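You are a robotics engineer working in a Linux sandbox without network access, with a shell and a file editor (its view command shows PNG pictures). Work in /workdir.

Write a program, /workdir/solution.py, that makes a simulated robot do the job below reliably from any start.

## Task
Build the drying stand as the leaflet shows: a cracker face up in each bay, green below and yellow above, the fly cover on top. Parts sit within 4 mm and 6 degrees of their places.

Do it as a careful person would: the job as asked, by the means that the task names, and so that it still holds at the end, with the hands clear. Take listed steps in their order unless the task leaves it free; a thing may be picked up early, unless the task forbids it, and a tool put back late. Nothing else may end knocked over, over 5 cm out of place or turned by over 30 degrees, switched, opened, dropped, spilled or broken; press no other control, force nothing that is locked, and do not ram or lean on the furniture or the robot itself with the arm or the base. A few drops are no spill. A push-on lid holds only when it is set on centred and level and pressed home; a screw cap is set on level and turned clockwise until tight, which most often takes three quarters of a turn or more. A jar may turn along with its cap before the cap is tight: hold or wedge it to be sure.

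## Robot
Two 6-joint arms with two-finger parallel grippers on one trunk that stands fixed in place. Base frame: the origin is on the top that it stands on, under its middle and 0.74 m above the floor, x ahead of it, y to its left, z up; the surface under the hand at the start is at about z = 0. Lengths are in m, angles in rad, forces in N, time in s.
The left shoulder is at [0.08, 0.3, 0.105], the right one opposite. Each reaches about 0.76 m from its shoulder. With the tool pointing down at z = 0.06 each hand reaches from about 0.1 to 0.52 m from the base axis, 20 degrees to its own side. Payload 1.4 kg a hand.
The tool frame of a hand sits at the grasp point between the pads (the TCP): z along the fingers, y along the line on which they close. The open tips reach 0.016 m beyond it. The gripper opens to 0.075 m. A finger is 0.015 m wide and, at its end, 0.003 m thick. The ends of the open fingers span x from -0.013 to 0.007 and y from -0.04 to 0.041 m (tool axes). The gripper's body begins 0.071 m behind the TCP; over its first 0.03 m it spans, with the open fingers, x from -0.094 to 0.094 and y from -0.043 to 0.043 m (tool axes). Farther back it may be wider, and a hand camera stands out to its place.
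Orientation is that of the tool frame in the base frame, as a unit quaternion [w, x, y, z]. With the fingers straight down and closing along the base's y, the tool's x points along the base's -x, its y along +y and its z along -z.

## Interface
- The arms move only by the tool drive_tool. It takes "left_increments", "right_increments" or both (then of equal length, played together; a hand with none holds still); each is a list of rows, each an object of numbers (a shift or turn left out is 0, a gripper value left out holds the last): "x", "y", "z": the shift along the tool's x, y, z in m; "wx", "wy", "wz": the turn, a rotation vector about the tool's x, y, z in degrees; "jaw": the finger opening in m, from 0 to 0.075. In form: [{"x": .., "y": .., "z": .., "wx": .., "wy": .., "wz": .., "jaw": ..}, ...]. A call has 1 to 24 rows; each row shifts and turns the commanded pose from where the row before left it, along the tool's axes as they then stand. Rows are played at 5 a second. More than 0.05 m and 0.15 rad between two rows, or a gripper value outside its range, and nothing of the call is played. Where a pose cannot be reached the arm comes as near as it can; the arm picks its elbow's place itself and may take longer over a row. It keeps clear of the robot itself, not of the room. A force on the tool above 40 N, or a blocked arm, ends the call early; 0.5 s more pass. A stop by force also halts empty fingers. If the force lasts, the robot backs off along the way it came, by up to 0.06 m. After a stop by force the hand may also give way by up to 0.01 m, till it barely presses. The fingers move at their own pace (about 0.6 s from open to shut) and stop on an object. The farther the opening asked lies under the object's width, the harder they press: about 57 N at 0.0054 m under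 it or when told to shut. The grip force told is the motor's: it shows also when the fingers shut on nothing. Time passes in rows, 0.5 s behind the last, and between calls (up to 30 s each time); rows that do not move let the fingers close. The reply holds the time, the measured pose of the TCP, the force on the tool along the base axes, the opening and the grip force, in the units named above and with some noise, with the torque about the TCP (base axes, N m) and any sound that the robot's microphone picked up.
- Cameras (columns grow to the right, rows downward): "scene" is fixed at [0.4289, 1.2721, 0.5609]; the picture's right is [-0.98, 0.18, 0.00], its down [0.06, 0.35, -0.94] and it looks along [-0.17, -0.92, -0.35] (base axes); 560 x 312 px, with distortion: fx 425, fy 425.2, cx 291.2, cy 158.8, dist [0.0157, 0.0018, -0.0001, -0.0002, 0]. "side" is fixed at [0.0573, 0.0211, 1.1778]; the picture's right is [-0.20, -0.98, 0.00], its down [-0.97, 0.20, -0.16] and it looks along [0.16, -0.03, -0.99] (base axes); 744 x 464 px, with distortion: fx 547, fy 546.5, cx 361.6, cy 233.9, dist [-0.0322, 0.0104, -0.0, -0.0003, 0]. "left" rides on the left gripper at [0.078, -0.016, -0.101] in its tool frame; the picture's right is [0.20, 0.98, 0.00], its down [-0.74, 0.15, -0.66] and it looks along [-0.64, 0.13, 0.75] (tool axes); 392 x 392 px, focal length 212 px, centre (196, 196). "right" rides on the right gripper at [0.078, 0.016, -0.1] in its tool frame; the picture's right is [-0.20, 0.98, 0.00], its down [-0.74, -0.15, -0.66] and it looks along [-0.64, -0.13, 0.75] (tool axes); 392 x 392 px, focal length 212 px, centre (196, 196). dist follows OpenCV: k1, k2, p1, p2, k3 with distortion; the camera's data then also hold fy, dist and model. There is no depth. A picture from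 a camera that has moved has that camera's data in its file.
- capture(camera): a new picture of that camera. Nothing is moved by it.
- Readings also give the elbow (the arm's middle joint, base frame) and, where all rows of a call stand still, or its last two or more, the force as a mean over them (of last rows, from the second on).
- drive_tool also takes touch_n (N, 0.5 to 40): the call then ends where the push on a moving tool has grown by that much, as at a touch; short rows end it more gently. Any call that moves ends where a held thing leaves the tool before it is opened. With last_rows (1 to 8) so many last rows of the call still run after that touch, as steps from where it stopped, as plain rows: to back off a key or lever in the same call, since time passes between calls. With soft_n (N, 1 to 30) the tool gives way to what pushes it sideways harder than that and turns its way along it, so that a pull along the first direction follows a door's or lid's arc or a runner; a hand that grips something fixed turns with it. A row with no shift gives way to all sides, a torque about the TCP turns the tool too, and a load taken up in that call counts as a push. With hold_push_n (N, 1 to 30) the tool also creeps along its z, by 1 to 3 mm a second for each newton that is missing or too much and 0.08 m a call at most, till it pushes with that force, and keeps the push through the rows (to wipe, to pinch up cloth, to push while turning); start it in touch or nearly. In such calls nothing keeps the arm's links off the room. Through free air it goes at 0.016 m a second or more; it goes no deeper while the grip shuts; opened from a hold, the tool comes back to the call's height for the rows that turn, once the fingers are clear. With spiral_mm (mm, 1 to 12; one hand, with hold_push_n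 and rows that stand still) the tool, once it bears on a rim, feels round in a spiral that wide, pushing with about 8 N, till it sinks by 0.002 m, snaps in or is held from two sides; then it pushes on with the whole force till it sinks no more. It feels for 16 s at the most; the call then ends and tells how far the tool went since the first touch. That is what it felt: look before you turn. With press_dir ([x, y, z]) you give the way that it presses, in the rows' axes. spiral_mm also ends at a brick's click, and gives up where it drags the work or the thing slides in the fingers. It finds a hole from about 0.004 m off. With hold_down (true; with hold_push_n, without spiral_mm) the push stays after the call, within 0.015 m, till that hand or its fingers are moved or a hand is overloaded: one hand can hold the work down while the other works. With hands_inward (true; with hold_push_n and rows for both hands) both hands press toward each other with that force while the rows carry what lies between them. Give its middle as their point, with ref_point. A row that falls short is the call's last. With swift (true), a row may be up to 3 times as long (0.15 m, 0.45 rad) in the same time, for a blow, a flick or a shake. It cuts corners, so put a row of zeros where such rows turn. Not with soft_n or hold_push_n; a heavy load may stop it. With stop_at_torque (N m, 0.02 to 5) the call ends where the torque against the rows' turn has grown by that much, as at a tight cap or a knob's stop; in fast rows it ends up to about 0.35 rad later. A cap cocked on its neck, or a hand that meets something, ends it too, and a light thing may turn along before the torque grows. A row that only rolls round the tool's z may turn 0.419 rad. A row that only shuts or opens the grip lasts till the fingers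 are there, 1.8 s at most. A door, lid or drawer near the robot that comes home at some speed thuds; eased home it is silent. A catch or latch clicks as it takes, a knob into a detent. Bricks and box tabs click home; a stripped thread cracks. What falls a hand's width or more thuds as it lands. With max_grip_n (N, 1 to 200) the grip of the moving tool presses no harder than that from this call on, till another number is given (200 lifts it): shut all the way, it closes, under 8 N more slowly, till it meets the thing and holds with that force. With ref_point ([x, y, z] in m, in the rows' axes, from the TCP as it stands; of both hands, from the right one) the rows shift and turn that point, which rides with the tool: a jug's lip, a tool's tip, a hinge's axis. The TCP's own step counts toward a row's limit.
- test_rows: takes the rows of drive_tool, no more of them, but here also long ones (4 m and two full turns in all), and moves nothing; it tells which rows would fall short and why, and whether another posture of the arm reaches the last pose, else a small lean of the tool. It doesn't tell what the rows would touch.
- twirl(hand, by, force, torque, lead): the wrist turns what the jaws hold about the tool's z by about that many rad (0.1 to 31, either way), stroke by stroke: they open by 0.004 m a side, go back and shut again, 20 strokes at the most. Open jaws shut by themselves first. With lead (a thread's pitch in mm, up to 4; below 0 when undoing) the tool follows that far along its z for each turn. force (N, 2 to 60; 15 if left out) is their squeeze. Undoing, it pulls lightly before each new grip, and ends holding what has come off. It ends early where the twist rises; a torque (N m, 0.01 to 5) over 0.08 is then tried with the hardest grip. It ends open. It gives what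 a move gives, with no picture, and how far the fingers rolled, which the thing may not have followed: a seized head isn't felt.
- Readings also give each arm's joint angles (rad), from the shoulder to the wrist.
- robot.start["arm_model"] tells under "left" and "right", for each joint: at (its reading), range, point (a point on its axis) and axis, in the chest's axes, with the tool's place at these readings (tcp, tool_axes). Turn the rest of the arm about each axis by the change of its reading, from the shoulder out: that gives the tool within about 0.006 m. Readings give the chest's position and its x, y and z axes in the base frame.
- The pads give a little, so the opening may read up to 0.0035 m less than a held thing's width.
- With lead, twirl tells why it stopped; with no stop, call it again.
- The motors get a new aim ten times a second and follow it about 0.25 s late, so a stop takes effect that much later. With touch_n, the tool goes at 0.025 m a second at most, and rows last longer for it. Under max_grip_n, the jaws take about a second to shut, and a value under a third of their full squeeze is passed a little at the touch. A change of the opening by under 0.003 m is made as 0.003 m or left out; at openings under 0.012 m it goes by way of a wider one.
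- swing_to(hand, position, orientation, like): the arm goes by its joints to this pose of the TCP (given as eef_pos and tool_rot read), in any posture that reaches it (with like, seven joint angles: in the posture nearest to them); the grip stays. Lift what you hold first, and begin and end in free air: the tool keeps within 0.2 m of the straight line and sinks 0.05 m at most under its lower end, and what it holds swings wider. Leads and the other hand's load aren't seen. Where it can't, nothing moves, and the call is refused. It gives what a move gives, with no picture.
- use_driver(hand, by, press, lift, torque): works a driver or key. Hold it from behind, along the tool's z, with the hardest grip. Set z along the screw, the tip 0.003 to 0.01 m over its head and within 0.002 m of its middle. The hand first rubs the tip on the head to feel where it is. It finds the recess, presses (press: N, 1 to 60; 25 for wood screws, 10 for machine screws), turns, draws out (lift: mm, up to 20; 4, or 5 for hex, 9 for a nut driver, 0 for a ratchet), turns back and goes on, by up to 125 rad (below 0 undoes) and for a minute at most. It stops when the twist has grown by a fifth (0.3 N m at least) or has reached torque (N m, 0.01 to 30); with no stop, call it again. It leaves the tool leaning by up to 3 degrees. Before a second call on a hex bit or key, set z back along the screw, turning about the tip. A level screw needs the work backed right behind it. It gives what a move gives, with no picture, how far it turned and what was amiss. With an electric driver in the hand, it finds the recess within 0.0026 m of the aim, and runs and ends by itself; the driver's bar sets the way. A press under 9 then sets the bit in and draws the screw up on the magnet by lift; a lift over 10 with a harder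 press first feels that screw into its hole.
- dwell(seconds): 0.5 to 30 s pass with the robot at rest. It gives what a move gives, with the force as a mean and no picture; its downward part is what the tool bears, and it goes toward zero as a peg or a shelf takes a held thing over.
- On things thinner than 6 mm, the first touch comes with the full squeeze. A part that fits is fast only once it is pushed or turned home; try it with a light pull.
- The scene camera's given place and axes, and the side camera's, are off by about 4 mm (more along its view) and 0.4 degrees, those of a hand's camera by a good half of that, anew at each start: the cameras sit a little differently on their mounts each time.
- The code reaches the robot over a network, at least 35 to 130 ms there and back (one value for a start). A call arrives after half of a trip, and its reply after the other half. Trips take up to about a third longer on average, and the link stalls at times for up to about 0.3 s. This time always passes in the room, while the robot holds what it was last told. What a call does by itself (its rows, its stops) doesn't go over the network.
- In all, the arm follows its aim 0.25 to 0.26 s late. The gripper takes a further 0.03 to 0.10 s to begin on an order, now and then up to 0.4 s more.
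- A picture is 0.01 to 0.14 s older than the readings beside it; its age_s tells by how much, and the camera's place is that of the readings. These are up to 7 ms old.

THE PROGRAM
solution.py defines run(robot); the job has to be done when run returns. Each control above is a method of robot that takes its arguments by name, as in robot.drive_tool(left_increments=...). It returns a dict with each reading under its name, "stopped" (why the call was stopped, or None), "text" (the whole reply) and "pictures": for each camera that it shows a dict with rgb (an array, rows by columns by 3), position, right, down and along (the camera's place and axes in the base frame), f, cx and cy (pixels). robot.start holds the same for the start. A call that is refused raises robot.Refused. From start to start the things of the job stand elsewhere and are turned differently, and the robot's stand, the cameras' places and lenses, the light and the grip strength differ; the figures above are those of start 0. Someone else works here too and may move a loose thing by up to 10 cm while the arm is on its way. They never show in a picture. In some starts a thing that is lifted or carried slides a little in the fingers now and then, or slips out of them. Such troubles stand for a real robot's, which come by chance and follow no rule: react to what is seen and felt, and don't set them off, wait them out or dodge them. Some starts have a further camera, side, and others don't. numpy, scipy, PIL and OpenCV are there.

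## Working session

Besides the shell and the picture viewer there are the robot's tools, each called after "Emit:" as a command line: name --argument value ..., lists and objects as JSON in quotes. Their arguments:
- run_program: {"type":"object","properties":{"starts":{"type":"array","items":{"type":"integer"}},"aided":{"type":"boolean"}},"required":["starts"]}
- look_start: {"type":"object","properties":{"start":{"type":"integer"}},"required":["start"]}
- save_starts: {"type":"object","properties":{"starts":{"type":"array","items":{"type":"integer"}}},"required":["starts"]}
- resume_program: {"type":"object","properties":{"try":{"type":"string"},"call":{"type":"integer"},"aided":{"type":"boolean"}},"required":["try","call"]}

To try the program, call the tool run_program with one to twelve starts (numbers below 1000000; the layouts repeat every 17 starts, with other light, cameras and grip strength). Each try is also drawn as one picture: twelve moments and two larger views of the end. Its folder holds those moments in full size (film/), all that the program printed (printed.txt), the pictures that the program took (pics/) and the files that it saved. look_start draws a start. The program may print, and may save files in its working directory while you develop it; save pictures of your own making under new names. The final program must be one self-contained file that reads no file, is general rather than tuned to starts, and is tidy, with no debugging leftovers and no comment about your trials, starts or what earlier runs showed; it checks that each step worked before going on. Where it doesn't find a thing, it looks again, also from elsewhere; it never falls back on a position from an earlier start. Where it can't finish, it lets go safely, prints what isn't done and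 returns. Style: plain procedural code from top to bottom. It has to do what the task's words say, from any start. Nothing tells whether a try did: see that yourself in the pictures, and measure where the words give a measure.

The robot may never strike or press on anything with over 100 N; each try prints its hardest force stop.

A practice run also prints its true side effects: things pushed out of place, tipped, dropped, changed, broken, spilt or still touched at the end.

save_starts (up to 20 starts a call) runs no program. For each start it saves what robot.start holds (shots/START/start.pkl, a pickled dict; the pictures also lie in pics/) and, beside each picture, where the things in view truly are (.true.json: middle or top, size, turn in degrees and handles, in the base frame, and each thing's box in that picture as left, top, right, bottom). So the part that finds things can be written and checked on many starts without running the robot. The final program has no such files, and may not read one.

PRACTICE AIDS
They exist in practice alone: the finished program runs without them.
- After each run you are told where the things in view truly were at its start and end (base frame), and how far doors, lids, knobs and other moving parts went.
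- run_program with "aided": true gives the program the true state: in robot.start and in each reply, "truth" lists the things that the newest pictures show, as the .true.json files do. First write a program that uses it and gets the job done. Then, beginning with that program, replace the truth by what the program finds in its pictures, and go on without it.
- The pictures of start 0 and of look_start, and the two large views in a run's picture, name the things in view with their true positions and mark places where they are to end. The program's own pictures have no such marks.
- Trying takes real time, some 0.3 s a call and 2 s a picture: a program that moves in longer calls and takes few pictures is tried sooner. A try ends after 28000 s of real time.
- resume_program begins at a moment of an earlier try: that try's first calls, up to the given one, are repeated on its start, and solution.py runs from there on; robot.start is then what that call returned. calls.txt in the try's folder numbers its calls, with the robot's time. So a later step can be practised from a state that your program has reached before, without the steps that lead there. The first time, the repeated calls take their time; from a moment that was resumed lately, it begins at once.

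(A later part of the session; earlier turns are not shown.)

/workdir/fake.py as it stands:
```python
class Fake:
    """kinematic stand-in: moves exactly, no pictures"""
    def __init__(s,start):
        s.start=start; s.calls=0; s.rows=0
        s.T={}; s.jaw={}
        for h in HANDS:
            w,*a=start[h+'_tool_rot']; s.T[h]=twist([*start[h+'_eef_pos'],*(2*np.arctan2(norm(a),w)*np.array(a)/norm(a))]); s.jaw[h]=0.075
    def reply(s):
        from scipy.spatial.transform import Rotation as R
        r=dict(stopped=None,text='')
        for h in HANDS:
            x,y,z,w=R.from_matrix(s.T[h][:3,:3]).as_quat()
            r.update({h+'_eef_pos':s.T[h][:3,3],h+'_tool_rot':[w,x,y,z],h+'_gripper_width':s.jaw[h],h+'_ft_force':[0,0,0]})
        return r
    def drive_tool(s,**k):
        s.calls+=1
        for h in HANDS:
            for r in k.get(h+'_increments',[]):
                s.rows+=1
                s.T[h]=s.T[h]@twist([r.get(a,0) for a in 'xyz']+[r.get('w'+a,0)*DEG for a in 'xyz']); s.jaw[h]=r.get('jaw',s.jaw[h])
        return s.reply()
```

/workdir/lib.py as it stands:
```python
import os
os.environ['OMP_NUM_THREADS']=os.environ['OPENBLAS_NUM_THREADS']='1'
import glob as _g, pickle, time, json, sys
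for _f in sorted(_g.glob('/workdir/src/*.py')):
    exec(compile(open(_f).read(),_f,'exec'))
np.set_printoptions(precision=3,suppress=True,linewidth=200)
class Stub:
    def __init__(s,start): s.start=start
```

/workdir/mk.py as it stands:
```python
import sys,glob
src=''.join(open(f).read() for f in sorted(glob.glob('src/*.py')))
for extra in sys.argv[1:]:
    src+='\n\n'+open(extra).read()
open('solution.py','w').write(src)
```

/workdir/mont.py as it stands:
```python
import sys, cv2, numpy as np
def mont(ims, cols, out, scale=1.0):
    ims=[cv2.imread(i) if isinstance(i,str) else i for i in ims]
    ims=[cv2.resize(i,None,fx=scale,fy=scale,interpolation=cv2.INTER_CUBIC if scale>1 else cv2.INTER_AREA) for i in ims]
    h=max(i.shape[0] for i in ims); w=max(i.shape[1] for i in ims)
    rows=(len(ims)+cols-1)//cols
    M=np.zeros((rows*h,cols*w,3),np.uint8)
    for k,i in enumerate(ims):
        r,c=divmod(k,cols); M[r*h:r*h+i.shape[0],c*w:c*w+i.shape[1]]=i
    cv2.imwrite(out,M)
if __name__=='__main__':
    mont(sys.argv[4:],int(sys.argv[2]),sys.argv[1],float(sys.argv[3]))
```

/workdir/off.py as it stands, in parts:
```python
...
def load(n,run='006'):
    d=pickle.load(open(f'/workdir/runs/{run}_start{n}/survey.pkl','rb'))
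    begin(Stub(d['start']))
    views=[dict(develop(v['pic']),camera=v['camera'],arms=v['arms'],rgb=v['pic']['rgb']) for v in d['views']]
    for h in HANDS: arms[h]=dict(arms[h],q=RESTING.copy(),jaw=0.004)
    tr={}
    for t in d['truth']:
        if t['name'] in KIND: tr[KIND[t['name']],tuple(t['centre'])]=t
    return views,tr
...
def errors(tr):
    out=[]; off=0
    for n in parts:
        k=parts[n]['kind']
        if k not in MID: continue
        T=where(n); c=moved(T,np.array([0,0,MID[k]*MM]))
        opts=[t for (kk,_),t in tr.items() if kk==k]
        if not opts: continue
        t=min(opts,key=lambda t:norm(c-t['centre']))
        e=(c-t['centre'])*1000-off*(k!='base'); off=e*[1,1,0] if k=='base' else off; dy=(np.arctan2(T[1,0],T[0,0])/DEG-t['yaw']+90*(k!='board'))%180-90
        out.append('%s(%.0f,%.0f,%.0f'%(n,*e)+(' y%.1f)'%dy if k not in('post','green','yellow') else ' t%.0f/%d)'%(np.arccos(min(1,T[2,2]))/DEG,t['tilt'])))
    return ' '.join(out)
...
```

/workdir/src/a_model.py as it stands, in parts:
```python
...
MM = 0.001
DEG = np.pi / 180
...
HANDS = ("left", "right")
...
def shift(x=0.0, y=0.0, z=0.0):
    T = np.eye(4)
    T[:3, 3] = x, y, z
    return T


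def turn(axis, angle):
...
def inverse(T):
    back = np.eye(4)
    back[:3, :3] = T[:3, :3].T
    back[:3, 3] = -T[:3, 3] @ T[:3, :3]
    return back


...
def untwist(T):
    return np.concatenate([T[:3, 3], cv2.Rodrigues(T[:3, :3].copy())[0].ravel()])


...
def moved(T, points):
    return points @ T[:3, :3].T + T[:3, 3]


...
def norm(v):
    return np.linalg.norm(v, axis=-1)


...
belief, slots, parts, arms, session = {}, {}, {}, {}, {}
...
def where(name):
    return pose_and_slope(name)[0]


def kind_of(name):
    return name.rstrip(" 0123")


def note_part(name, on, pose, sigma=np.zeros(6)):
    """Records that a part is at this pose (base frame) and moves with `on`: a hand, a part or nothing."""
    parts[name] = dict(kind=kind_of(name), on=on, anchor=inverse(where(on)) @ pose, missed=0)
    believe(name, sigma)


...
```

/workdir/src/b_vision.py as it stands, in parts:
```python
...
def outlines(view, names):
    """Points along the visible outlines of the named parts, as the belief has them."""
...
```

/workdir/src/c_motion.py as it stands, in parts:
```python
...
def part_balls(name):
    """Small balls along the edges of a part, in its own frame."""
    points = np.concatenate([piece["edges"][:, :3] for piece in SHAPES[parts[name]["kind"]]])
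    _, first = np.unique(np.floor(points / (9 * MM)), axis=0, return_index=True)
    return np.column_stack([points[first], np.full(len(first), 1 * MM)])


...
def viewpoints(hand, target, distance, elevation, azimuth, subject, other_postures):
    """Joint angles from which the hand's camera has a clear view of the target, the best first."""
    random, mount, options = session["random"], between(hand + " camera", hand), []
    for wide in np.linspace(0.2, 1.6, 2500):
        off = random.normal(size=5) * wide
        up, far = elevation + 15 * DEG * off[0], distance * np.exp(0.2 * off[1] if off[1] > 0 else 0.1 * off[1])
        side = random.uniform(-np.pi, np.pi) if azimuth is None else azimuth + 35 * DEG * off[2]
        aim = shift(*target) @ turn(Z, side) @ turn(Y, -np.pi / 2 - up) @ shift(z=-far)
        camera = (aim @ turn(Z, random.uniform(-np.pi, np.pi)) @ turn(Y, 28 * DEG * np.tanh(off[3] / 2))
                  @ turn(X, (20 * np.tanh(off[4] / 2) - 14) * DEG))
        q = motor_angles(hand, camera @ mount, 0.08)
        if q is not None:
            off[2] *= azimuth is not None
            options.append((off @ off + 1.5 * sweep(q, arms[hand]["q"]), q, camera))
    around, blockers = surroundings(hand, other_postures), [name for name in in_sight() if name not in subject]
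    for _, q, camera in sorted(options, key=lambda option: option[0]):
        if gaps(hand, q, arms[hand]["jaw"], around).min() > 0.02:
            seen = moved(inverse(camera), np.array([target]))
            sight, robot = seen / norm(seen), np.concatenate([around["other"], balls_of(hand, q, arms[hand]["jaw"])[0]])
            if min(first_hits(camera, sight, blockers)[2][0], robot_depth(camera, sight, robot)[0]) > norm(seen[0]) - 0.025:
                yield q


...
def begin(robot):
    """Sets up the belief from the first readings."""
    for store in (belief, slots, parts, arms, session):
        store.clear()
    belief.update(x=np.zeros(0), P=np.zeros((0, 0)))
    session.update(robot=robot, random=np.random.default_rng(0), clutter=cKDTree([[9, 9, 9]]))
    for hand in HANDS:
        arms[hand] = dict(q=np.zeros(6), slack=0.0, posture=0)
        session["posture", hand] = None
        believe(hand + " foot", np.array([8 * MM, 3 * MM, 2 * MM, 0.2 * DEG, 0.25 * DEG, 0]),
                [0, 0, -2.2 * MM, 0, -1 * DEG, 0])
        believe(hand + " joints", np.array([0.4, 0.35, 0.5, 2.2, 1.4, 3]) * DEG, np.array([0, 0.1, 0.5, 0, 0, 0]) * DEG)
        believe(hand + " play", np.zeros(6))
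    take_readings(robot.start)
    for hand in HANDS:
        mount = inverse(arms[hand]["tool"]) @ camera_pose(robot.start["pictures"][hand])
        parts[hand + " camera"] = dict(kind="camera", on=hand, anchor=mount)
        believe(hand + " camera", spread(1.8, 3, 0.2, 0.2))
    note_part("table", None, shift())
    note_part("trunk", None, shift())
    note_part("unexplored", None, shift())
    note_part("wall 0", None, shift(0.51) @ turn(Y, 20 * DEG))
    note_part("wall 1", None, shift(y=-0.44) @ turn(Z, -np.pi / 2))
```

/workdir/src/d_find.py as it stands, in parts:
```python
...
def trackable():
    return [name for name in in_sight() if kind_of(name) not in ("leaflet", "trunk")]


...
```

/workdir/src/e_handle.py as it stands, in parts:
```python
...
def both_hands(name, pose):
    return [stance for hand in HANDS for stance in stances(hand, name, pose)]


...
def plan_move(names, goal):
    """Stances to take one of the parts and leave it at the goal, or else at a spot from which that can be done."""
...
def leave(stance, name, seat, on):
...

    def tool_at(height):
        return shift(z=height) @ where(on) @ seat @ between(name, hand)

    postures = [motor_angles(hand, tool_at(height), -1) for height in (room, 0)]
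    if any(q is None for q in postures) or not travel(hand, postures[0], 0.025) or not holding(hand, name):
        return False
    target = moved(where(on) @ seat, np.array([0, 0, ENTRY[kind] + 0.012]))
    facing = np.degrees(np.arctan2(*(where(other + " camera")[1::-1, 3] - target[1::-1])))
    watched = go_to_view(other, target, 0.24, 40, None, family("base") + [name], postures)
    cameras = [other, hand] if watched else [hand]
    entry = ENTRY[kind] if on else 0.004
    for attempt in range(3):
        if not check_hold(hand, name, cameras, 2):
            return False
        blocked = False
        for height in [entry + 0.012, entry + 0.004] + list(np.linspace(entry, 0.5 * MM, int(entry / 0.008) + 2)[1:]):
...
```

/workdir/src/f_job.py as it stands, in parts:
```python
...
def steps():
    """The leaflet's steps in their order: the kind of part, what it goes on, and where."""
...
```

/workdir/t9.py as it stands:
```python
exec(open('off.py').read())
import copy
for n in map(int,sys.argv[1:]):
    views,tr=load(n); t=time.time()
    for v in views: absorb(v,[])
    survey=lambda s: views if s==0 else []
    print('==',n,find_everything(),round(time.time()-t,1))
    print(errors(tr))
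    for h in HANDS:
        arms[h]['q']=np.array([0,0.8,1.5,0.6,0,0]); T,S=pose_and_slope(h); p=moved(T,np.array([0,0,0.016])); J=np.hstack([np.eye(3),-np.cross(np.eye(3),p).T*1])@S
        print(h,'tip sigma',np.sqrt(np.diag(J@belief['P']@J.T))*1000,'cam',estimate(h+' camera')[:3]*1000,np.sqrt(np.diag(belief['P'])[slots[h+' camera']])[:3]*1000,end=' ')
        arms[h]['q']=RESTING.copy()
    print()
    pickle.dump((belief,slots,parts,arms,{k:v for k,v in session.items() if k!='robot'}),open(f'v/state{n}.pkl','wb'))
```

```bash
cd /workdir && cat > t10.py <<'E'
exec(open('off.py').read()); exec(open('fake.py').read())
def restore(n):
    st=pickle.load(open(f'v/state{n}.pkl','rb'))
    for a,b in zip((belief,slots,parts,arms,session),st): a.clear(); a.update(b)
def desc(s): return 'j%.0f h%.0f c%.1f'%(s['jaw']*1e3,s['headroom']*1e3,s['cost'])
if __name__=='__main__':
  for n in map(int,sys.argv[1:]):
    restore(n); done=[]; print('==',n)
    for kind,on,seat in steps():
        names=[m for m in parts if kind_of(m)==kind and m not in done]
        while True:
            t=time.time(); plan=plan_move(names,where(on)@seat)
            if plan is None:
                print('  NO PLAN',kind,[len(both_hands(m,where(m))) for m in names],len(both_hands(names[0],where(on)@seat))); name=names[0]; note_part(name,on,where(on)@seat); break
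            a,b,direct=plan; name=a['name']; names=[name]
            turned=b['pose']@turn(Z,2*np.pi*(b['spin']-a['spin'])/GRIPS[kind]['spins'])
            print('  %s %s l%.0f %s > %s %s %.0fs'%(name,a['hand'][0],a['hold'][2]/DEG,desc(a),desc(b),'' if direct else 'RELAY %s'%turned[:2,3],time.time()-t),end=';')
            note_part(name,on if direct else None,turned)
            if direct: break
        done.append(name)
    print()
E
python3 t10.py 0 2 3 6 8 > v/a.txt & python3 t10.py 10 11 13 15 > v/b.txt; wait; cat v/a.txt v/b.txt
```

```text
== 0
== 10Traceback (most recent call last):
  File "/workdir/t10.py", line 12, in <module>
    t=time.time(); plan=plan_move(names,where(on)@seat)
                        ~~~~~~~~~^^^^^^^^^^^^^^^^^^^^^^
  File "/workdir/src/e_handle.py", line 96, in plan_move
    takes = [stance for name in names for stance in both_hands(name, where(name))]
                                                    ~~~~~~~~~~^^^^^^^^^^^^^^^^^^^
  File "/workdir/src/e_handle.py", line 64, in both_hands
    return [stance for hand in HANDS for stance in stances(hand, name, pose)]
                                                   ~~~~~~~^^^^^^^^^^^^^^^^^^
  File "/workdir/src/e_handle.py", line 30, in stances
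    grip, around = GRIPS[kind], surroundings(hand, [RESTING], **{name: pose})
                                ~~~~~~~~~~~~^^^^^^^^^^^^^^^^^^^^^^^^^^^^^^^^^
  File "/workdir/src/c_motion.py", line 28, in surroundings
    for piece in SHAPES[kind_of(name)] if piece["colour"] != HOLE]
                 ~~~~~~^^^^^^^^^^^^^^^
KeyError: 'right camera'
Traceback (most recent call last):
  File "/workdir/t10.py", line 12, in <module>
    t=time.time(); plan=plan_move(names,where(on)@seat)
                        ~~~~~~~~~^^^^^^^^^^^^^^^^^^^^^^
  File "/workdir/src/e_handle.py", line 96, in plan_move
    takes = [stance for name in names for stance in both_hands(name, where(name))]
                                                    ~~~~~~~~~~^^^^^^^^^^^^^^^^^^^
  File "/workdir/src/e_handle.py", line 64, in both_hands
    return [stance for hand in HANDS for stance in stances(hand, name, pose)]
                                                   ~~~~~~~^^^^^^^^^^^^^^^^^^
  File "/workdir/src/e_handle.py", line 30, in stances
    grip, around = GRIPS[kind], surroundings(hand, [RESTING], **{name: pose})
                                ~~~~~~~~~~~~^^^^^^^^^^^^^^^^^^^^^^^^^^^^^^^^^
  File "/workdir/src/c_motion.py", line 28, in surroundings
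    for piece in SHAPES[kind_of(name)] if piece["colour"] != HOLE]
                 ~~~~~~^^^^^^^^^^^^^^^
KeyError: 'right camera'
```

```bash
cd /workdir && sed -i 's/hand + " camera"/"camera " + hand/g; s/other + " camera"/"camera " + other/g; s/parts\[name\]\["kind"\]/kind_of(name)/g; s/dict(kind=kind_of(name), on=on/dict(on=on/; s/dict(kind="camera", on=hand/dict(on=hand/; s/return name.rstrip(" 0123")/return name.split()[0]/' src/*.py && sed -i "s/camera=v\['camera'\]/camera='camera '+v['camera'].replace('camera','').strip()/; s/parts\[n\]\['kind'\]/kind_of(n)/g" off.py && (python3 t9.py 0 2 3 6 8 >/dev/null; python3 t10.py 0 2 3 6 8 > v/a.txt) & (cd /workdir; sleep 1; python3 t9.py 10 11 13 15 >/dev/null;  python3 t10.py 10 11 13 15 > v/b.txt); wait; cat /workdir/v/a.txt /workdir/v/b.txt
```

```text
== 0
== 10Traceback (most recent call last):
  File "/workdir/t9.py", line 11, in <module>
    print(h,'tip sigma',np.sqrt(np.diag(J@belief['P']@J.T))*1000,'cam',estimate(h+' camera')[:3]*1000,np.sqrt(np.diag(belief['P'])[slots[h+' camera']])[:3]*1000,end=' ')
                                                                       ~~~~~~~~^^^^^^^^^^^^^
  File "/workdir/src/a_model.py", line 286, in estimate
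    return belief["x"][slots[slot]]
                       ~~~~~^^^^^^
KeyError: 'left camera'
Traceback (most recent call last):
  File "/workdir/t10.py", line 12, in <module>
    t=time.time(); plan=plan_move(names,where(on)@seat)
                        ~~~~~~~~~^^^^^^^^^^^^^^^^^^^^^^
  File "/workdir/src/e_handle.py", line 96, in plan_move
    takes = [stance for name in names for stance in both_hands(name, where(name))]
                                                    ~~~~~~~~~~^^^^^^^^^^^^^^^^^^^
  File "/workdir/src/e_handle.py", line 64, in both_hands
    return [stance for hand in HANDS for stance in stances(hand, name, pose)]
                                                   ~~~~~~~^^^^^^^^^^^^^^^^^^
  File "/workdir/src/e_handle.py", line 30, in stances
    grip, around = GRIPS[kind], surroundings(hand, [RESTING], **{name: pose})
                                ~~~~~~~~~~~~^^^^^^^^^^^^^^^^^^^^^^^^^^^^^^^^^
  File "/workdir/src/c_motion.py", line 28, in surroundings
    for piece in SHAPES[kind_of(name)] if piece["colour"] != HOLE]
                 ~~~~~~^^^^^^^^^^^^^^^
KeyError: 'right'
Traceback (most recent call last):
  File "/workdir/t9.py", line 11, in <module>
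    print(h,'tip sigma',np.sqrt(np.diag(J@belief['P']@J.T))*1000,'cam',estimate(h+' camera')[:3]*1000,np.sqrt(np.diag(belief['P'])[slots[h+' camera']])[:3]*1000,end=' ')
                                                                       ~~~~~~~~^^^^^^^^^^^^^
  File "/workdir/src/a_model.py", line 286, in estimate
    return belief["x"][slots[slot]]
                       ~~~~~^^^^^^
KeyError: 'left camera'
Traceback (most recent call last):
  File "/workdir/t10.py", line 12, in <module>
    t=time.time(); plan=plan_move(names,where(on)@seat)
                        ~~~~~~~~~^^^^^^^^^^^^^^^^^^^^^^
  File "/workdir/src/e_handle.py", line 96, in plan_move
    takes = [stance for name in names for stance in both_hands(name, where(name))]
                                                    ~~~~~~~~~~^^^^^^^^^^^^^^^^^^^
  File "/workdir/src/e_handle.py", line 64, in both_hands
    return [stance for hand in HANDS for stance in stances(hand, name, pose)]
                                                   ~~~~~~~^^^^^^^^^^^^^^^^^^
  File "/workdir/src/e_handle.py", line 30, in stances
    grip, around = GRIPS[kind], surroundings(hand, [RESTING], **{name: pose})
                                ~~~~~~~~~~~~^^^^^^^^^^^^^^^^^^^^^^^^^^^^^^^^^
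  File "/workdir/src/c_motion.py", line 28, in surroundings
    for piece in SHAPES[kind_of(name)] if piece["colour"] != HOLE]
                 ~~~~~~^^^^^^^^^^^^^^^
KeyError: 'right'
```

```bash
cd /workdir && sed -i "s/h+' camera'/'camera '+h/g; s/-np.cross(np.eye(3),p).T\*1/np.cross(np.eye(3),p).T/" t9.py && cat > both.sh <<'E'
#!/bin/bash
# usage: both.sh script a b c ... ; splits args over two processes
s=$1; shift; a=(); b=(); i=0
for x in "$@"; do if (( i++ % 2 )); then b+=($x); else a+=($x); fi; done
python3 $s ${a[@]} > v/a.txt 2>&1 & python3 $s ${b[@]} > v/b.txt 2>&1; wait; cat v/a.txt v/b.txt
E
chmod +x both.sh; ./both.sh t9.py 0 2 3 6 8 10 11 13 15 | grep sigma | head -2; ./both.sh t10.py 0 2 3 6 8 10 11 13 15
```

```text
left tip sigma [1.951 1.921 1.103] cam [-1.648  0.632  1.083] [0.631 0.572 0.771] right tip sigma [2.516 1.989 1.247] cam [ 0.701 -3.669 -1.625] [0.712 0.686 0.809] 
left tip sigma [2.336 1.93  1.298] cam [ 0.969 -0.707  1.133] [0.64  0.652 0.831] right tip sigma [2.142 1.83  1.11 ] cam [-3.766 -0.815 -1.095] [0.684 0.59  0.614] 
== 0
  post 0 r l-22 j40 h65 c0.2 > j40 h65 c0.2  1s;  post 3 l l15 j40 h65 c0.3 > j40 h65 c0.3  1s;  post 1 r l-22 j40 h65 c0.2 > j40 h65 c0.2  1s;  post 2 l l15 j40 h65 c0.2 > j40 h65 c0.2  1s;  purple r l-22 j26 h55 c1.8 > j26 h95 c1.5  0s;  green 2 l l-30 j75 h45 c0.8 > j62 h45 c2.4  1s;  green 0 l l0 j75 h45 c0.9 > j62 h45 c2.4  1s;  green 1 l l7 j75 h45 c1.2 > j62 h45 c2.4  1s;  red r l-22 j26 h45 c1.1 > j26 h45 c0.8  0s;  yellow 2 l l-22 j75 h45 c0.6 > j62 h45 c2.1  1s;  yellow 0 l l-22 j75 h45 c0.8 > j62 h45 c2.0  1s;  yellow 1 l l-22 j75 h45 c1.5 > j62 h45 c2.1  1s;  cover l l-22 j44 h45 c0.6 > j44 h45 c0.7  0s;
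== 3
  post 3 l l-22 j40 h65 c0.2 > j40 h65 c0.2  1s;  post 2 r l7 j40 h75 c0.2 > j40 h65 c0.2  1s;  post 1 r l15 j40 h65 c0.3 > j40 h65 c0.3  1s;  post 0 r l-15 j40 h65 c0.2 > j40 h65 c0.2  0s;  purple r l-15 j26 h45 c1.1 > j26 h95 c0.9  0s;  green 2 l l-38 j75 h45 c0.7 > j62 h45 c2.5  1s;  green 0 r l-22 j75 h115 c0.9 > j62 h45 c2.0  1s;  green 1 l l-15 j75 h45 c1.4 > j62 h45 c2.4  1s;  red r l-15 j26 h45 c1.1 > j26 h45 c0.8  0s;  yellow 0 r l-22 j75 h45 c0.8 > j62 h45 c2.1  2s;  yellow 2 r l-7 j75 h75 c1.2 > j62 h45 c2.4  1s;  yellow 1 l l-22 j75 h45 c1.4 > j62 h45 c2.1  1s;  cover r l-22 j44 h45 c0.6 > j44 h45 c0.6  0s;
== 8
  post 0 r l15 j40 h65 c0.2 > j40 h65 c0.3  2s;  post 3 l l15 j40 h65 c0.2 > j40 h65 c0.2  1s;  post 2 r l-15 j40 h65 c0.2 > j40 h65 c0.2  1s;  post 1 l l15 j40 h65 c0.2 > j40 h65 c0.2  1s;  purple r l-15 j26 h45 c1.1 > j26 h45 c1.3 RELAY [ 0.374 -0.189] 2s;  purple r l-22 j26 h55 c2.0 > j26 h95 c1.5  0s;  green 0 l l-30 j75 h45 c0.8 > j62 h45 c2.4  1s;  green 2 l l-22 j75 h45 c1.5 > j62 h45 c2.0  1s;  green 1 l l7 j75 h45 c1.3 > j62 h45 c2.4  1s;  red r l-22 j26 h45 c1.1 > j26 h45 c0.8  0s;  yellow 1 l l-22 j75 h45 c0.6 > j62 h45 c2.1  1s;  yellow 0 r l-30 j75 h45 c0.9 > j62 h45 c2.1  1s;  yellow 2 l l-22 j75 h45 c1.5 > j62 h45 c2.1  1s;  cover l l-22 j44 h45 c0.6 > j44 h45 c0.6  0s;
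== 11
  post 3 l l15 j40 h65 c0.2 > j40 h65 c0.2  2s;  post 2 r l-15 j40 h65 c0.3 > j40 h65 c0.2  1s;  post 1 l l15 j40 h65 c0.2 > j40 h65 c0.2  1s;  post 0 r l-15 j40 h65 c0.2 > j40 h65 c0.3  1s;  purple r l-15 j26 h45 c1.1 > j26 h45 c1.1 RELAY [ 0.341 -0.2  ] 2s;  purple r l-22 j26 h65 c2.9 > j26 h95 c1.5  0s;  green 1 l l-30 j75 h45 c0.9 > j62 h45 c2.4  1s;  green 2 l l-30 j75 h55 c1.6 > j62 h45 c2.1  1s;  green 0 l l7 j68 h85 c2.4 > j62 h45 c2.4  1s;  red r l-22 j26 h45 c1.1 > j26 h45 c0.8  0s;  yellow 2 l l-30 j75 h45 c1.3 > j62 h45 c2.2  1s;  yellow 1 l l-30 j75 h45 c1.5 > j62 h45 c2.1  1s;  yellow 0 l l15 j75 h45 c1.5 > j62 h45 c3.2  1s;  cover l l-30 j44 h45 c0.6 > j44 h45 c0.7  0s;
== 15
  post 3 l l-22 j40 h65 c0.3 > j40 h65 c0.2  1s;  post 2 r l7 j40 h65 c0.2 > j40 h65 c0.2  1s;  post 1 r l-15 j40 h65 c0.3 > j40 h65 c0.3  1s;  post 0 r l-15 j40 h65 c0.5 > j40 h65 c0.2  0s;  purple r l-7 j26 h45 c1.1 > j26 h95 c0.8  0s;  green 0 r l-7 j75 h45 c0.8 > j62 h45 c2.3  1s;  green 1 r l-22 j75 h45 c1.5 > j62 h45 c2.0  1s;  green 2 l l-52 j75 h45 c1.2 > j62 h55 c4.2  1s;  red r l-15 j26 h45 c1.1 > j26 h45 c0.8  0s;  yellow 0 r l-22 j75 h45 c0.8 > j62 h45 c2.1  1s;  yellow 1 l l-38 j75 h45 c1.0 > j62 h45 c2.3  1s;  yellow 2 r l-22 j75 h45 c1.4 > j62 h45 c2.1  1s;  cover r l-30 j44 h45 c0.6 > j44 h45 c0.7  0s;
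== 2
  post 3 r l-15 j40 h65 c0.2 > j40 h65 c0.2  1s;  post 2 l l-22 j40 h65 c0.3 > j40 h65 c0.2  1s;  post 1 r l-15 j40 h65 c0.4 > j40 h65 c0.3  1s;  NO PLAN post [10] 238
  purple r l-7 j26 h45 c1.1 > j26 h95 c0.8  0s;  green 1 r l-7 j75 h45 c1.4 > j62 h45 c2.3  1s;  green 0 l l-30 j75 h45 c0.9 > j62 h45 c2.1  1s;  green 2 r l-38 j75 h45 c1.5 > j62 h45 c2.5  1s;  red r l-15 j26 h45 c1.1 > j26 h45 c0.9  0s;  yellow 0 r l-22 j75 h45 c0.8 > j62 h45 c2.1  2s;  yellow 1 r l-22 j75 h45 c0.8 > j62 h45 c2.0  1s;  yellow 2 r l-15 j75 h85 c1.3 > j62 h45 c2.2  1s;  cover r l-30 j44 h45 c0.6 > j44 h45 c0.7  0s;
== 6
  post 3 r l-15 j40 h65 c0.2 > j40 h65 c0.2  1s;  post 2 l l-22 j40 h65 c0.3 > j40 h65 c0.2  1s;  post 1 r l-15 j40 h65 c0.3 > j40 h65 c0.3  1s;  post 0 r l-15 j40 h65 c0.4 > j40 h65 c0.3  0s;  purple r l-7 j26 h45 c1.2 > j26 h95 c0.7  0s;  green 0 r l0 j75 h45 c0.8 > j62 h45 c2.3  2s;  green 1 l l-30 j75 h45 c1.1 > j62 h45 c2.1  1s;  green 2 l l-15 j75 h55 c1.3 > j62 h45 c2.4  1s;  red r l-15 j26 h45 c1.1 > j26 h45 c0.8  0s;  yellow 0 r l-22 j75 h45 c0.8 > j62 h45 c2.1  1s;  yellow 2 r l-30 j75 h45 c1.5 > j62 h45 c2.1  1s;  yellow 1 l l-30 j75 h45 c1.5 > j62 h45 c2.2  1s;  cover r l-38 j44 h45 c0.7 > j44 h45 c0.8  0s;
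== 10
  post 3 l l15 j40 h65 c0.2 > j40 h65 c0.2  1s;  post 0 l l15 j40 h65 c0.2 > j40 h65 c0.2  1s;  post 2 l l15 j40 h65 c0.2 > j40 h65 c0.2  1s;  post 1 l l15 j40 h65 c0.2 > j40 h65 c0.2  1s;  purple l l-7 j26 h45 c1.3 > j26 h95 c0.8  0s;  green 1 l l-30 j75 h45 c0.9 > j62 h45 c2.4  1s;  green 2 l l-22 j75 h45 c1.4 > j62 h45 c2.0  1s;  green 0 l l-7 j75 h65 c1.2 > j62 h45 c2.3  1s;  red r l-38 j26 h45 c1.3 > j26 h45 c1.0  0s;  yellow 2 l l-22 j75 h45 c0.6 > j62 h45 c2.1  1s;  yellow 1 l l-22 j75 h45 c0.8 > j62 h45 c2.0  1s;  NO PLAN yellow [2] 91
  cover r l-52 j44 h45 c1.0 > j44 h45 c1.0  0s;
== 13
  post 0 l l-15 j40 h65 c0.2 > j40 h65 c0.2  2s;  post 1 l l15 j40 h65 c0.2 > j40 h65 c0.2  1s;  post 2 l l15 j40 h65 c0.3 > j40 h65 c0.2  1s;  post 3 l l-15 j40 h65 c0.2 > j40 h65 c0.3  1s;  purple l l-15 j26 h45 c1.2 > j26 h95 c0.8  0s;  green 0 l l-30 j75 h75 c1.1 > j62 h45 c2.4  2s;  green 1 l l-22 j75 h45 c1.5 > j62 h45 c2.0  1s;  green 2 l l-7 j75 h55 c1.5 > j62 h45 c2.3  1s;  red r l-22 j26 h45 c1.2 > j26 h45 c0.8  0s;  yellow 1 l l-22 j75 h45 c0.9 > j62 h45 c2.1  1s;  yellow 0 l l-22 j75 h45 c0.9 > j62 h45 c2.0  1s;  yellow 2 l l-22 j75 h45 c1.0 > j62 h45 c2.1  0s;  cover l l-22 j44 h45 c0.6 > j44 h45 c0.6  0s;
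```

```bash
cd /workdir && cat > dbg.py <<'E'
import time as _time, pickle as _pickle, traceback as _tb, os as _os
_KIND={'drying stand base':'base','bamboo post':'post','purple net frame':'purple','red net frame':'red','small green cracker':'green','small yellow cracker':'yellow','white fly cover':'cover','post holder':'holder','cracker board':'board'}
_MID={'base':14,'post':63.5,'purple':8,'red':8,'green':6,'yellow':6,'cover':26,'holder':10,'board':4}
_D=dict(n=0,calls=0,truth=[],t=0,focus=None,base=None,log=None)
def _log(*a):
    _D['log'].write('%d t%.0f '%(_D['calls'],_D['t'])+' '.join(str(x) for x in a)+'\n'); _D['log'].flush()
def _v(x,k=1000,f='%.1f'): return '('+','.join(f%(a*k) for a in x)+')'
class _R:
    def __init__(s,r): s.r=r; s.start=r.start
    def drive_tool(s,**k):
        r=s.r.drive_tool(**k); _D['calls']+=1; _D['t']=r['t']; _D['last']=r
        if r['stopped']: _log('STOPPED',r['stopped'])
        for line in r['text'].split('\n'):
            if 'sound' in line.lower() or 'heard' in line.lower(): _log('SOUND',line)
        return r
    def capture(s,camera):
        r=s.r.capture(camera=camera); _D['calls']+=1; _D['truth']=r.get('truth',[]); _D['pic']=r['pictures'][camera]
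        for t in _D['truth']:
            if t['name']=='drying stand base': _D['base']=t
        return r
def _truth(n):
    k=kind_of(n); opts=[t for t in _D['truth'] if _KIND.get(t['name'])==k]
    if not opts or not _D['base'] or 'base' not in parts: return ''
    B=where('base'); yaw=np.arctan2(B[1,0],B[0,0]); d=(_D['base']['yaw']*DEG-yaw+np.pi/2)%np.pi-np.pi/2
    M=shift(*_D['base']['centre'][:2])@turn(Z,d)@shift(*-B[:2,3])
    T=M@where(n); c=moved(T,np.array([0,0,_MID[k]*MM])); t=min(opts,key=lambda t:norm(c-t['centre']))
    return 'truth%s err%s tilt %.1f/%d'%(t['centre'],_v(c-t['centre']),np.arccos(min(1,T[2,2]))/DEG,t['tilt'])+(' yaw%.1f'%((np.arctan2(T[1,0],T[0,0])/DEG-t['yaw']+90)%180-90) if k in('purple','red','cover') else '')
_look=look
def look(hand):
    n=_D['focus']; before=where(n) if n in parts else None
    state=_pickle.dumps((belief,slots,parts,arms,{k:v for k,v in session.items() if k!='robot'})) if SAVE_STATES else None
    view=_look(hand); _D['n']+=1; ver=view['verdict']
    msg='look %d %s'%(_D['n'],hand[0])
    if before is not None:
        d=untwist(inverse(before)@where(n))
        msg+=' %s %s d%s r%s %s'%(n,'%d/%.2f'%ver[n] if n in ver else '-',_v(before[:3,:3]@d[:3]),_v(before[:3,:3]@d[3:],1/DEG),_truth(n))
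    msg+=' absent '+','.join('%s %d/%.2f'%(m,*ver[m]) for m in ver if ver[m][0]>10 and m not in view['present'])
    _log(msg)
    if SAVE_STATES:
        _pickle.dump((state,_D['pic'],hand,n,_D['truth']),open('s%03d.pkl'%_D['n'],'wb'))
    if trackable():
        e=outlines(view,trackable()); im=cv2.resize(np.ascontiguousarray(_D['pic']['rgb'][...,::-1]),None,fx=2,fy=2,interpolation=cv2.INTER_CUBIC)
        for p in e['px']:
            x,y=(p*2+0.5).round().astype(int); im[y:y+2,x:x+2]=(255,255,0)
        cv2.putText(im,str(_D['n']),(5,30),0,1,(0,0,255),2); cv2.imwrite('o%03d.jpg'%_D['n'],im,[1,85])
    return view
_glide=glide
def glide(hand,tool,*a,**k):
    b=where(hand); ok=_glide(hand,tool,*a,**k); T=where(hand); r=untwist(inverse(tool)@T)
    _log('  glide',hand[0],'by',_v(tool[:3,3]-b[:3,3]),'err',_v(T[:3,3]-tool[:3,3]),_v(tool[:3,:3]@r[3:],1/DEG,'%.2f'),'F',_v(arms[hand]['force'],1,'%.0f'),'jaw %.1f'%(arms[hand]['jaw']*1e3),'' if ok else 'FAILED')
    return ok
def _wrap(name,show=lambda *a,**k:'',res=lambda r:r):
    f=globals()[name]
    def g(*a,**k):
        s=show(*a,**k); t=_time.process_time()
        if name in('take','leave','search','install'): _log('>>',name,s)
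        r=f(*a,**k); _log('<<',name,s,'->',res(r),'cpu%.1f'%(_time.process_time()-t)); return r
    globals()[name]=g
def _st(s,*a):
    _D['focus']=a[0] if a else s['name']
    return '%s %s lean%.0f spin%d jaw%.0f room%.0f q%s'%(s['name'],s['hand'],s['hold'][2]/DEG,s['spin'],s['jaw']*1e3,s['headroom']*1e3,_v(s['q'],1))
_wrap('take',_st); _wrap('leave',_st); _wrap('search',lambda n,*a:n); _wrap('install',lambda n,*a:n)
_wrap('travel',lambda h,q,*a:h[0]+_v(q,1)); _wrap('plan_move',res=lambda r:r and r[-1]); _wrap('misplacement',lambda n,*a:n,lambda r:_v(r,1))
_wrap('set_jaw',lambda h,o,*a:'%s %.0f'%(h[0],o*1e3),lambda r:' '.join('%.1f/%.0fN'%(arms[h]['jaw']*1e3,_D['last'][h+'_finger_force']) for h in HANDS))
_wrap('find_everything'); _wrap('look_for',lambda n,*a:n)
SAVE_STATES=True
_run=run
def run(robot):
    _D['log']=open('log.txt','w'); t=_time.time()
    try: _run(_R(robot))
    except Exception: _log(_tb.format_exc()); print(_tb.format_exc()[-900:])
    print('real %.0f s, cpu %.0f s, %d looks'%(_time.time()-t,_time.process_time(),_D['n']))
E
python3 mk.py dbg.py && python3 -c "import solution"
```

```text
(no output)
```

Emit:
run_program --starts '[0]' --aided true

```text
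start 0: the program ran to its end; ended at 1188 s after 861 calls; force stops 0; side effects: none; picture: runs/007_start0/film.png
truly, at the start (base frame, m): drying stand base middle [0.327, 0.075, 0.014], turned -88.0 degrees; bamboo post middle [0.229, 0.156, 0.069], turned -91.0 degrees; bamboo post middle [0.228, 0.101, 0.069], turned -91.0 degrees; bamboo post middle [0.227, 0.046, 0.069], turned -91.0 degrees; bamboo post middle [0.226, -0.009, 0.069], turned -91.0 degrees; purple net frame middle [0.363, -0.169, 0.008], turned -3.0 degrees; small green cracker middle [0.242, 0.401, 0.012], turned -59.0 degrees; small green cracker middle [0.148, 0.231, 0.006], turned 118.0 degrees; small green cracker middle [0.502, 0.386, 0.013], turned 159.0 degrees; red net frame middle [0.383, -0.375, 0.008], turned 146.0 degrees; small yellow cracker middle [0.27, 0.32, 0.014], turned 174.0 degrees; small yellow cracker middle [0.108, 0.08, 0.006], turned 12.0 degrees; small yellow cracker middle [0.483, 0.237, 0.012], turned 117.0 degrees; white fly cover middle [0.465, 0.049, 0.026], turned 90.0 degrees; cracker board middle [0.37, 0.343, 0.004], turned -96.0 degrees; pink cracker sleeve middle [0.411, 0.493, 0.063], turned -90.0 degrees
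truly, at the end (base frame, m): drying stand base middle [0.327, 0.075, 0.014], turned -88.0 degrees; bamboo post middle [0.293, 0.205, 0.072], turned -73.0 degrees; bamboo post middle [0.303, -0.058, 0.072], turned -178.0 degrees; bamboo post middle [0.351, 0.207, 0.072], turned -43.0 degrees; bamboo post middle [0.361, -0.055, 0.072], turned -133.0 degrees; purple net frame middle [0.327, 0.075, 0.064], turned 92.0 degrees; small green cracker middle [0.324, 0.151, 0.066], turned -96.0 degrees; small green cracker middle [0.329, 0.078, 0.066], turned 31.0 degrees; small green cracker middle [0.333, -0.003, 0.066], turned 62.0 degrees; red net frame middle [0.328, 0.075, 0.12], turned -88.0 degrees; small yellow cracker middle [0.327, 0.152, 0.122], turned -169.0 degrees; small yellow cracker middle [0.33, 0.074, 0.122], turned -1.0 degrees; small yellow cracker middle [0.333, -0.004, 0.122], turned 151.0 degrees; white fly cover middle [0.463, 0.049, 0.026], turned 90.0 degrees; cracker board middle [0.37, 0.343, 0.004], turned -96.0 degrees; pink cracker sleeve middle [0.411, 0.493, 0.063], turned -90.0 degrees
Not done: a cover part is not in its place, nor are those that follow it.
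real 1008 s, cpu 117 s, 302 looks
```

```bash
cd /workdir && cp -r src src_bak1 && grep -n "install\|misplacement" runs/007_start0/log.txt | grep "<<" | cut -c1-120; grep -n "take post" runs/007_start0/log.txt | head -2; awk '/>> take post/{c++} c==1' runs/007_start0/log.txt | cut -c1-170 | head -70
```

```text
104:87 t143 << misplacement post 0 -> (1.0,0.1) cpu0.0
105:87 t143 << install ['post 0', 'post 1', 'post 2', 'post 3'] -> post 0 cpu6.2
162:138 t196 << misplacement post 1 -> (1.2,0.6) cpu0.0
163:138 t196 << install ['post 1', 'post 2', 'post 3'] -> post 1 cpu7.2
218:188 t252 << misplacement post 2 -> (0.6,0.4) cpu0.0
219:188 t252 << install ['post 2', 'post 3'] -> post 2 cpu4.6
276:241 t313 << misplacement post 3 -> (1.0,0.2) cpu0.0
277:241 t313 << install ['post 3'] -> post 3 cpu5.5
349:310 t388 << misplacement purple -> (1.3,0.3) cpu0.0
350:310 t388 << install ['purple'] -> purple cpu5.4
405:360 t445 << misplacement green 2 -> (2.2,0.1) cpu0.0
406:360 t445 << install ['green 0', 'green 1', 'green 2'] -> green 2 cpu5.2
461:411 t506 << misplacement green 0 -> (2.4,0.1) cpu0.0
462:411 t506 << install ['green 0', 'green 1'] -> green 0 cpu6.0
511:455 t560 << misplacement green 1 -> (0.9,0.1) cpu0.0
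512:455 t560 << install ['green 1'] -> green 1 cpu7.9
570:507 t618 << misplacement red -> (1.3,0.6) cpu0.0
571:507 t618 << install ['red'] -> red cpu6.5
624:555 t676 << misplacement yellow 2 -> (2.8,0.1) cpu0.0
625:555 t676 << install ['yellow 0', 'yellow 1', 'yellow 2'] -> yellow 2 cpu5.0
677:603 t737 << misplacement yellow 0 -> (1.2,0.0) cpu0.0
678:603 t737 << install ['yellow 0', 'yellow 1'] -> yellow 0 cpu7.9
724:644 t790 << misplacement yellow 1 -> (3.0,0.1) cpu0.0
725:644 t790 << install ['yellow 1'] -> yellow 1 cpu8.6
980:860 t1184 << install ['cover'] -> None cpu23.6
51:38 t75 >> take post 0 right lean-22 spin0 jaw40 room65 q(1.0,0.1,1.9,0.9,-0.2,-0.5)
69:55 t114 << take post 0 right lean-22 spin0 jaw40 room65 q(1.0,0.1,1.9,0.9,-0.2,-0.5) -> True cpu1.7
38 t75 >> take post 0 right lean-22 spin0 jaw40 room65 q(1.0,0.1,1.9,0.9,-0.2,-0.5)
39 t96 << travel r(1.0,0.1,1.6,1.1,-0.2,-0.5) -> True cpu0.0
40 t97 << set_jaw r 40 -> 3.6/0N 39.9/0N cpu0.0
41 t97 look 14 r post 0 46/0.94 d(-1.2,0.5,0.0) r(0.0,-0.0,-0.0) truth[0.226, -0.009, 0.069] err(0.2,0.4,-0.0) tilt 0.1/0 absent cover 92/0.35
42 t100   glide r by (-1.9,0.8,-27.1) err (0.3,-0.4,-1.3) (-0.18,0.07,0.11) F (1,1,0) jaw 39.9 
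43 t100 look 15 r post 0 49/0.84 d(-0.0,0.2,-0.0) r(-0.0,-0.0,0.0) truth[0.226, -0.009, 0.069] err(0.0,0.4,-0.0) tilt 0.1/0 absent 
44 t102   glide r by (-0.4,-0.1,-25.1) err (-0.6,0.5,1.3) (0.36,0.07,0.58) F (1,1,1) jaw 39.9 
45 t102 look 16 r post 0 52/0.90 d(0.1,0.1,-0.0) r(-0.0,-0.0,0.0) truth[0.226, -0.009, 0.069] err(-0.0,0.5,-0.0) tilt 0.1/0 absent 
46 t103   glide r by (0.5,-1.0,-15.8) err (-1.0,-0.4,0.9) (0.28,0.20,0.06) F (-2,-2,-1) jaw 39.9 
47 t104   glide r by (1.0,0.4,-0.9) err (0.7,-0.8,-0.6) (-0.14,-0.17,0.02) F (-2,-2,-1) jaw 39.9 
48 t105   glide r by (-0.7,0.8,0.6) err (-0.0,-1.0,-1.3) (-0.31,-0.03,0.01) F (0,-0,-0) jaw 39.9 
49 t106   glide r by (0.0,1.0,1.3) err (0.2,-0.1,-1.1) (-0.13,-0.02,-0.07) F (-2,-0,0) jaw 39.9 
50 t107   glide r by (-0.2,0.1,1.1) err (0.1,0.4,-0.6) (-0.05,-0.13,0.07) F (-1,-1,-0) jaw 39.9 
51 t107 look 17 r post 0 50/0.87 d(-0.0,0.0,-0.0) r(-0.0,-0.0,-0.0) truth[0.226, -0.009, 0.069] err(-0.0,0.6,-0.0) tilt 0.1/0 absent 
52 t110 << set_jaw r 0 -> 3.6/0N 13.4/26N cpu0.0
53 t111   glide r by (0.0,0.0,12.0) err (-0.3,0.0,-2.6) (-0.25,0.22,0.10) F (0,-1,-2) jaw 13.4 
54 t114   glide r by (0.0,0.0,56.0) err (-0.5,-0.2,1.1) (0.01,-0.14,0.02) F (-1,-1,-1) jaw 13.4 
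55 t114 look 18 r post 0 24/0.67 d(-0.3,-0.3,-0.2) r(-0.2,0.1,-0.1) truth[0.226, -0.009, 0.135] err(-0.7,0.1,0.3) tilt 0.4/0 absent cover 89/0.46
55 t114 << take post 0 right lean-22 spin0 jaw40 room65 q(1.0,0.1,1.9,0.9,-0.2,-0.5) -> True cpu1.7
55 t114 >> leave post 0 right lean-22 spin21 jaw40 room65 q(0.7,0.3,1.7,0.8,-0.1,-0.1)
56 t117 << travel r(0.6,0.3,1.4,1.1,-0.1,-0.1) -> True cpu0.0
57 t120 << travel l(-0.4,0.1,2.0,0.5,0.7,-0.9) -> True cpu0.0
58 t120 look 19 l post 0 25/1.00 d(0.4,1.0,-0.7) r(0.1,0.0,0.0) truth[0.36, -0.054, 0.137] err(-0.6,-0.5,0.4) tilt 0.4/0 absent cover 89/0.32
59 t120 look 20 r post 0 38/0.98 d(-0.4,0.7,0.5) r(0.1,0.2,0.1) truth[0.36, -0.054, 0.137] err(-0.9,0.1,0.9) tilt 0.6/0 absent 
60 t123   glide r by (2.1,-1.8,-34.4) err (1.6,1.0,1.4) (-0.04,-0.26,-0.05) F (0,0,0) jaw 13.4 
61 t124   glide r by (-1.6,-1.0,-1.4) err (-0.0,0.1,-2.5) (-0.22,0.17,-0.03) F (2,0,0) jaw 13.4 
62 t125   glide r by (0.0,-0.1,2.5) err (-0.1,-0.3,-1.6) (-0.10,0.22,-0.11) F (-0,1,-1) jaw 13.4 
63 t126   glide r by (0.1,0.3,1.6) err (-0.2,-0.3,-0.1) (0.14,-0.05,-0.14) F (1,-1,-0) jaw 13.4 
64 t126 look 21 l post 0 21/0.89 d(1.0,-0.4,0.0) r(0.1,-0.3,-0.1) truth[0.362, -0.057, 0.103] err(-0.1,0.4,0.5) tilt 0.4/0 absent cover 89/0.32
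65 t126 look 22 r post 0 38/0.98 d(0.1,0.4,0.1) r(0.0,0.1,-0.1) truth[0.362, -0.057, 0.103] err(0.0,0.7,0.6) tilt 0.3/0 absent 
66 t128   glide r by (-0.6,0.5,-8.1) err (0.7,-0.5,3.5) (0.27,-0.33,-0.23) F (3,2,2) jaw 13.4 
67 t129   glide r by (-0.7,0.5,-3.5) err (0.9,-0.5,0.1) (-0.02,-0.08,0.02) F (2,1,2) jaw 13.4 
68 t130   glide r by (-0.9,0.5,-0.1) err (0.6,-0.4,-0.6) (-0.08,0.01,0.06) F (-0,-2,-1) jaw 13.4 
69 t130 look 23 l post 0 18/0.86 d(0.3,-0.4,0.2) r(-0.1,-0.0,-0.0) truth[0.362, -0.057, 0.095] err(0.2,0.5,0.1) tilt 0.1/0 absent cover 86/0.33
70 t130 look 24 r post 0 38/0.91 d(0.0,0.4,0.5) r(-0.0,0.1,-0.1) truth[0.362, -0.057, 0.095] err(0.3,0.9,0.6) tilt 0.2/0 absent 
71 t131   glide r by (-0.9,0.2,-10.6) err (-0.9,-0.2,-0.0) (-0.12,0.18,0.06) F (0,-0,1) jaw 13.4 
72 t132   glide r by (0.9,0.2,0.0) err (-1.2,0.3,-2.4) (0.15,0.18,0.07) F (0,-0,0) jaw 13.4 
73 t132 look 25 l post 0 15/0.93 d(0.5,0.1,0.1) r(0.0,-0.1,-0.0) truth[0.36, -0.055, 0.083] err(0.5,-0.3,-0.3) tilt 0.2/0 absent cover 84/0.33
74 t132 look 26 r post 0 29/1.00 d(0.2,0.7,0.1) r(-0.0,0.1,0.1) truth[0.36, -0.055, 0.083] err(0.7,0.4,-0.2) tilt 0.2/0 absent 
75 t134   glide r by (0.7,-1.2,-4.3) err (-0.8,0.3,-0.2) (0.04,-0.05,0.19) F (2,2,1) jaw 13.4 
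76 t135   glide r by (0.8,-0.3,0.2) err (-0.5,0.1,-0.3) (-0.06,-0.09,0.15) F (-1,-0,-1) jaw 13.4 
77 t135 look 27 l post 0 16/0.93 d(0.3,-0.5,0.1) r(-0.1,-0.0,-0.1) truth[0.361, -0.056, 0.078] err(0.1,-0.1,0.3) tilt 0.2/0 absent cover 84/0.37
78 t135 look 28 r post 0 29/1.00 d(-0.3,1.1,0.3) r(0.1,0.1,0.0) truth[0.361, -0.056, 0.078] err(-0.1,0.7,0.6) tilt 0.0/0 absent 
79 t136   glide r by (0.5,-0.6,-6.6) err (-0.3,0.6,2.5) (0.08,-0.10,0.09) F (0,1,-0) jaw 13.4 
80 t137   glide r by (0.3,-0.6,-2.5) err (-0.5,0.4,0.1) (0.18,-0.06,0.11) F (0,1,0) jaw 13.4 
81 t137 look 29 l post 0 18/0.97 d(0.4,-0.6,0.2) r(-0.1,-0.0,-0.1) truth[0.361, -0.056, 0.072] err(0.2,0.1,0.3) tilt 0.1/0 absent cover 82/0.35
82 t137 look 30 r post 0 32/0.99 d(-0.2,0.7,0.5) r(0.1,0.1,-0.1) truth[0.361, -0.056, 0.072] err(0.1,0.7,0.8) tilt 0.2/0 absent 
83 t139 << set_jaw r 40 -> 3.6/0N 40.3/0N cpu0.0
84 t141   glide r by (0.0,0.0,20.0) err (1.1,-0.8,-5.0) (-0.23,0.29,-0.13) F (0,-0,-1) jaw 40.3 
85 t143   glide r by (0.0,0.0,48.0) err (0.4,0.2,3.6) (0.17,-0.44,-0.08) F (-4,-4,-3) jaw 40.3 
86 t143 look 31 l post 0 38/0.89 d(-0.2,-0.3,0.7) r(0.2,-0.1,-0.0) truth[0.361, -0.056, 0.072] err(-0.2,0.4,0.2) tilt 0.2/0 absent cover 80/0.34
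87 t143 look 32 r post 0 63/0.99 d(-0.1,0.1,0.2) r(-0.2,-0.1,0.0) truth[0.361, -0.056, 0.072] err(-0.5,0.7,0.4) tilt 0.1/0 absent 
87 t143 << leave post 0 right lean-22 spin21 jaw40 room65 q(0.7,0.3,1.7,0.8,-0.1,-0.1) -> True cpu2.9
87 t143 << misplacement post 0 -> (1.0,0.1) cpu0.0
87 t143 << install ['post 0', 'post 1', 'post 2', 'post 3'] -> post 0 cpu6.2
87 t143 >> install ['post 1', 'post 2', 'post 3']
87 t143 << plan_move  -> True cpu1.1
```

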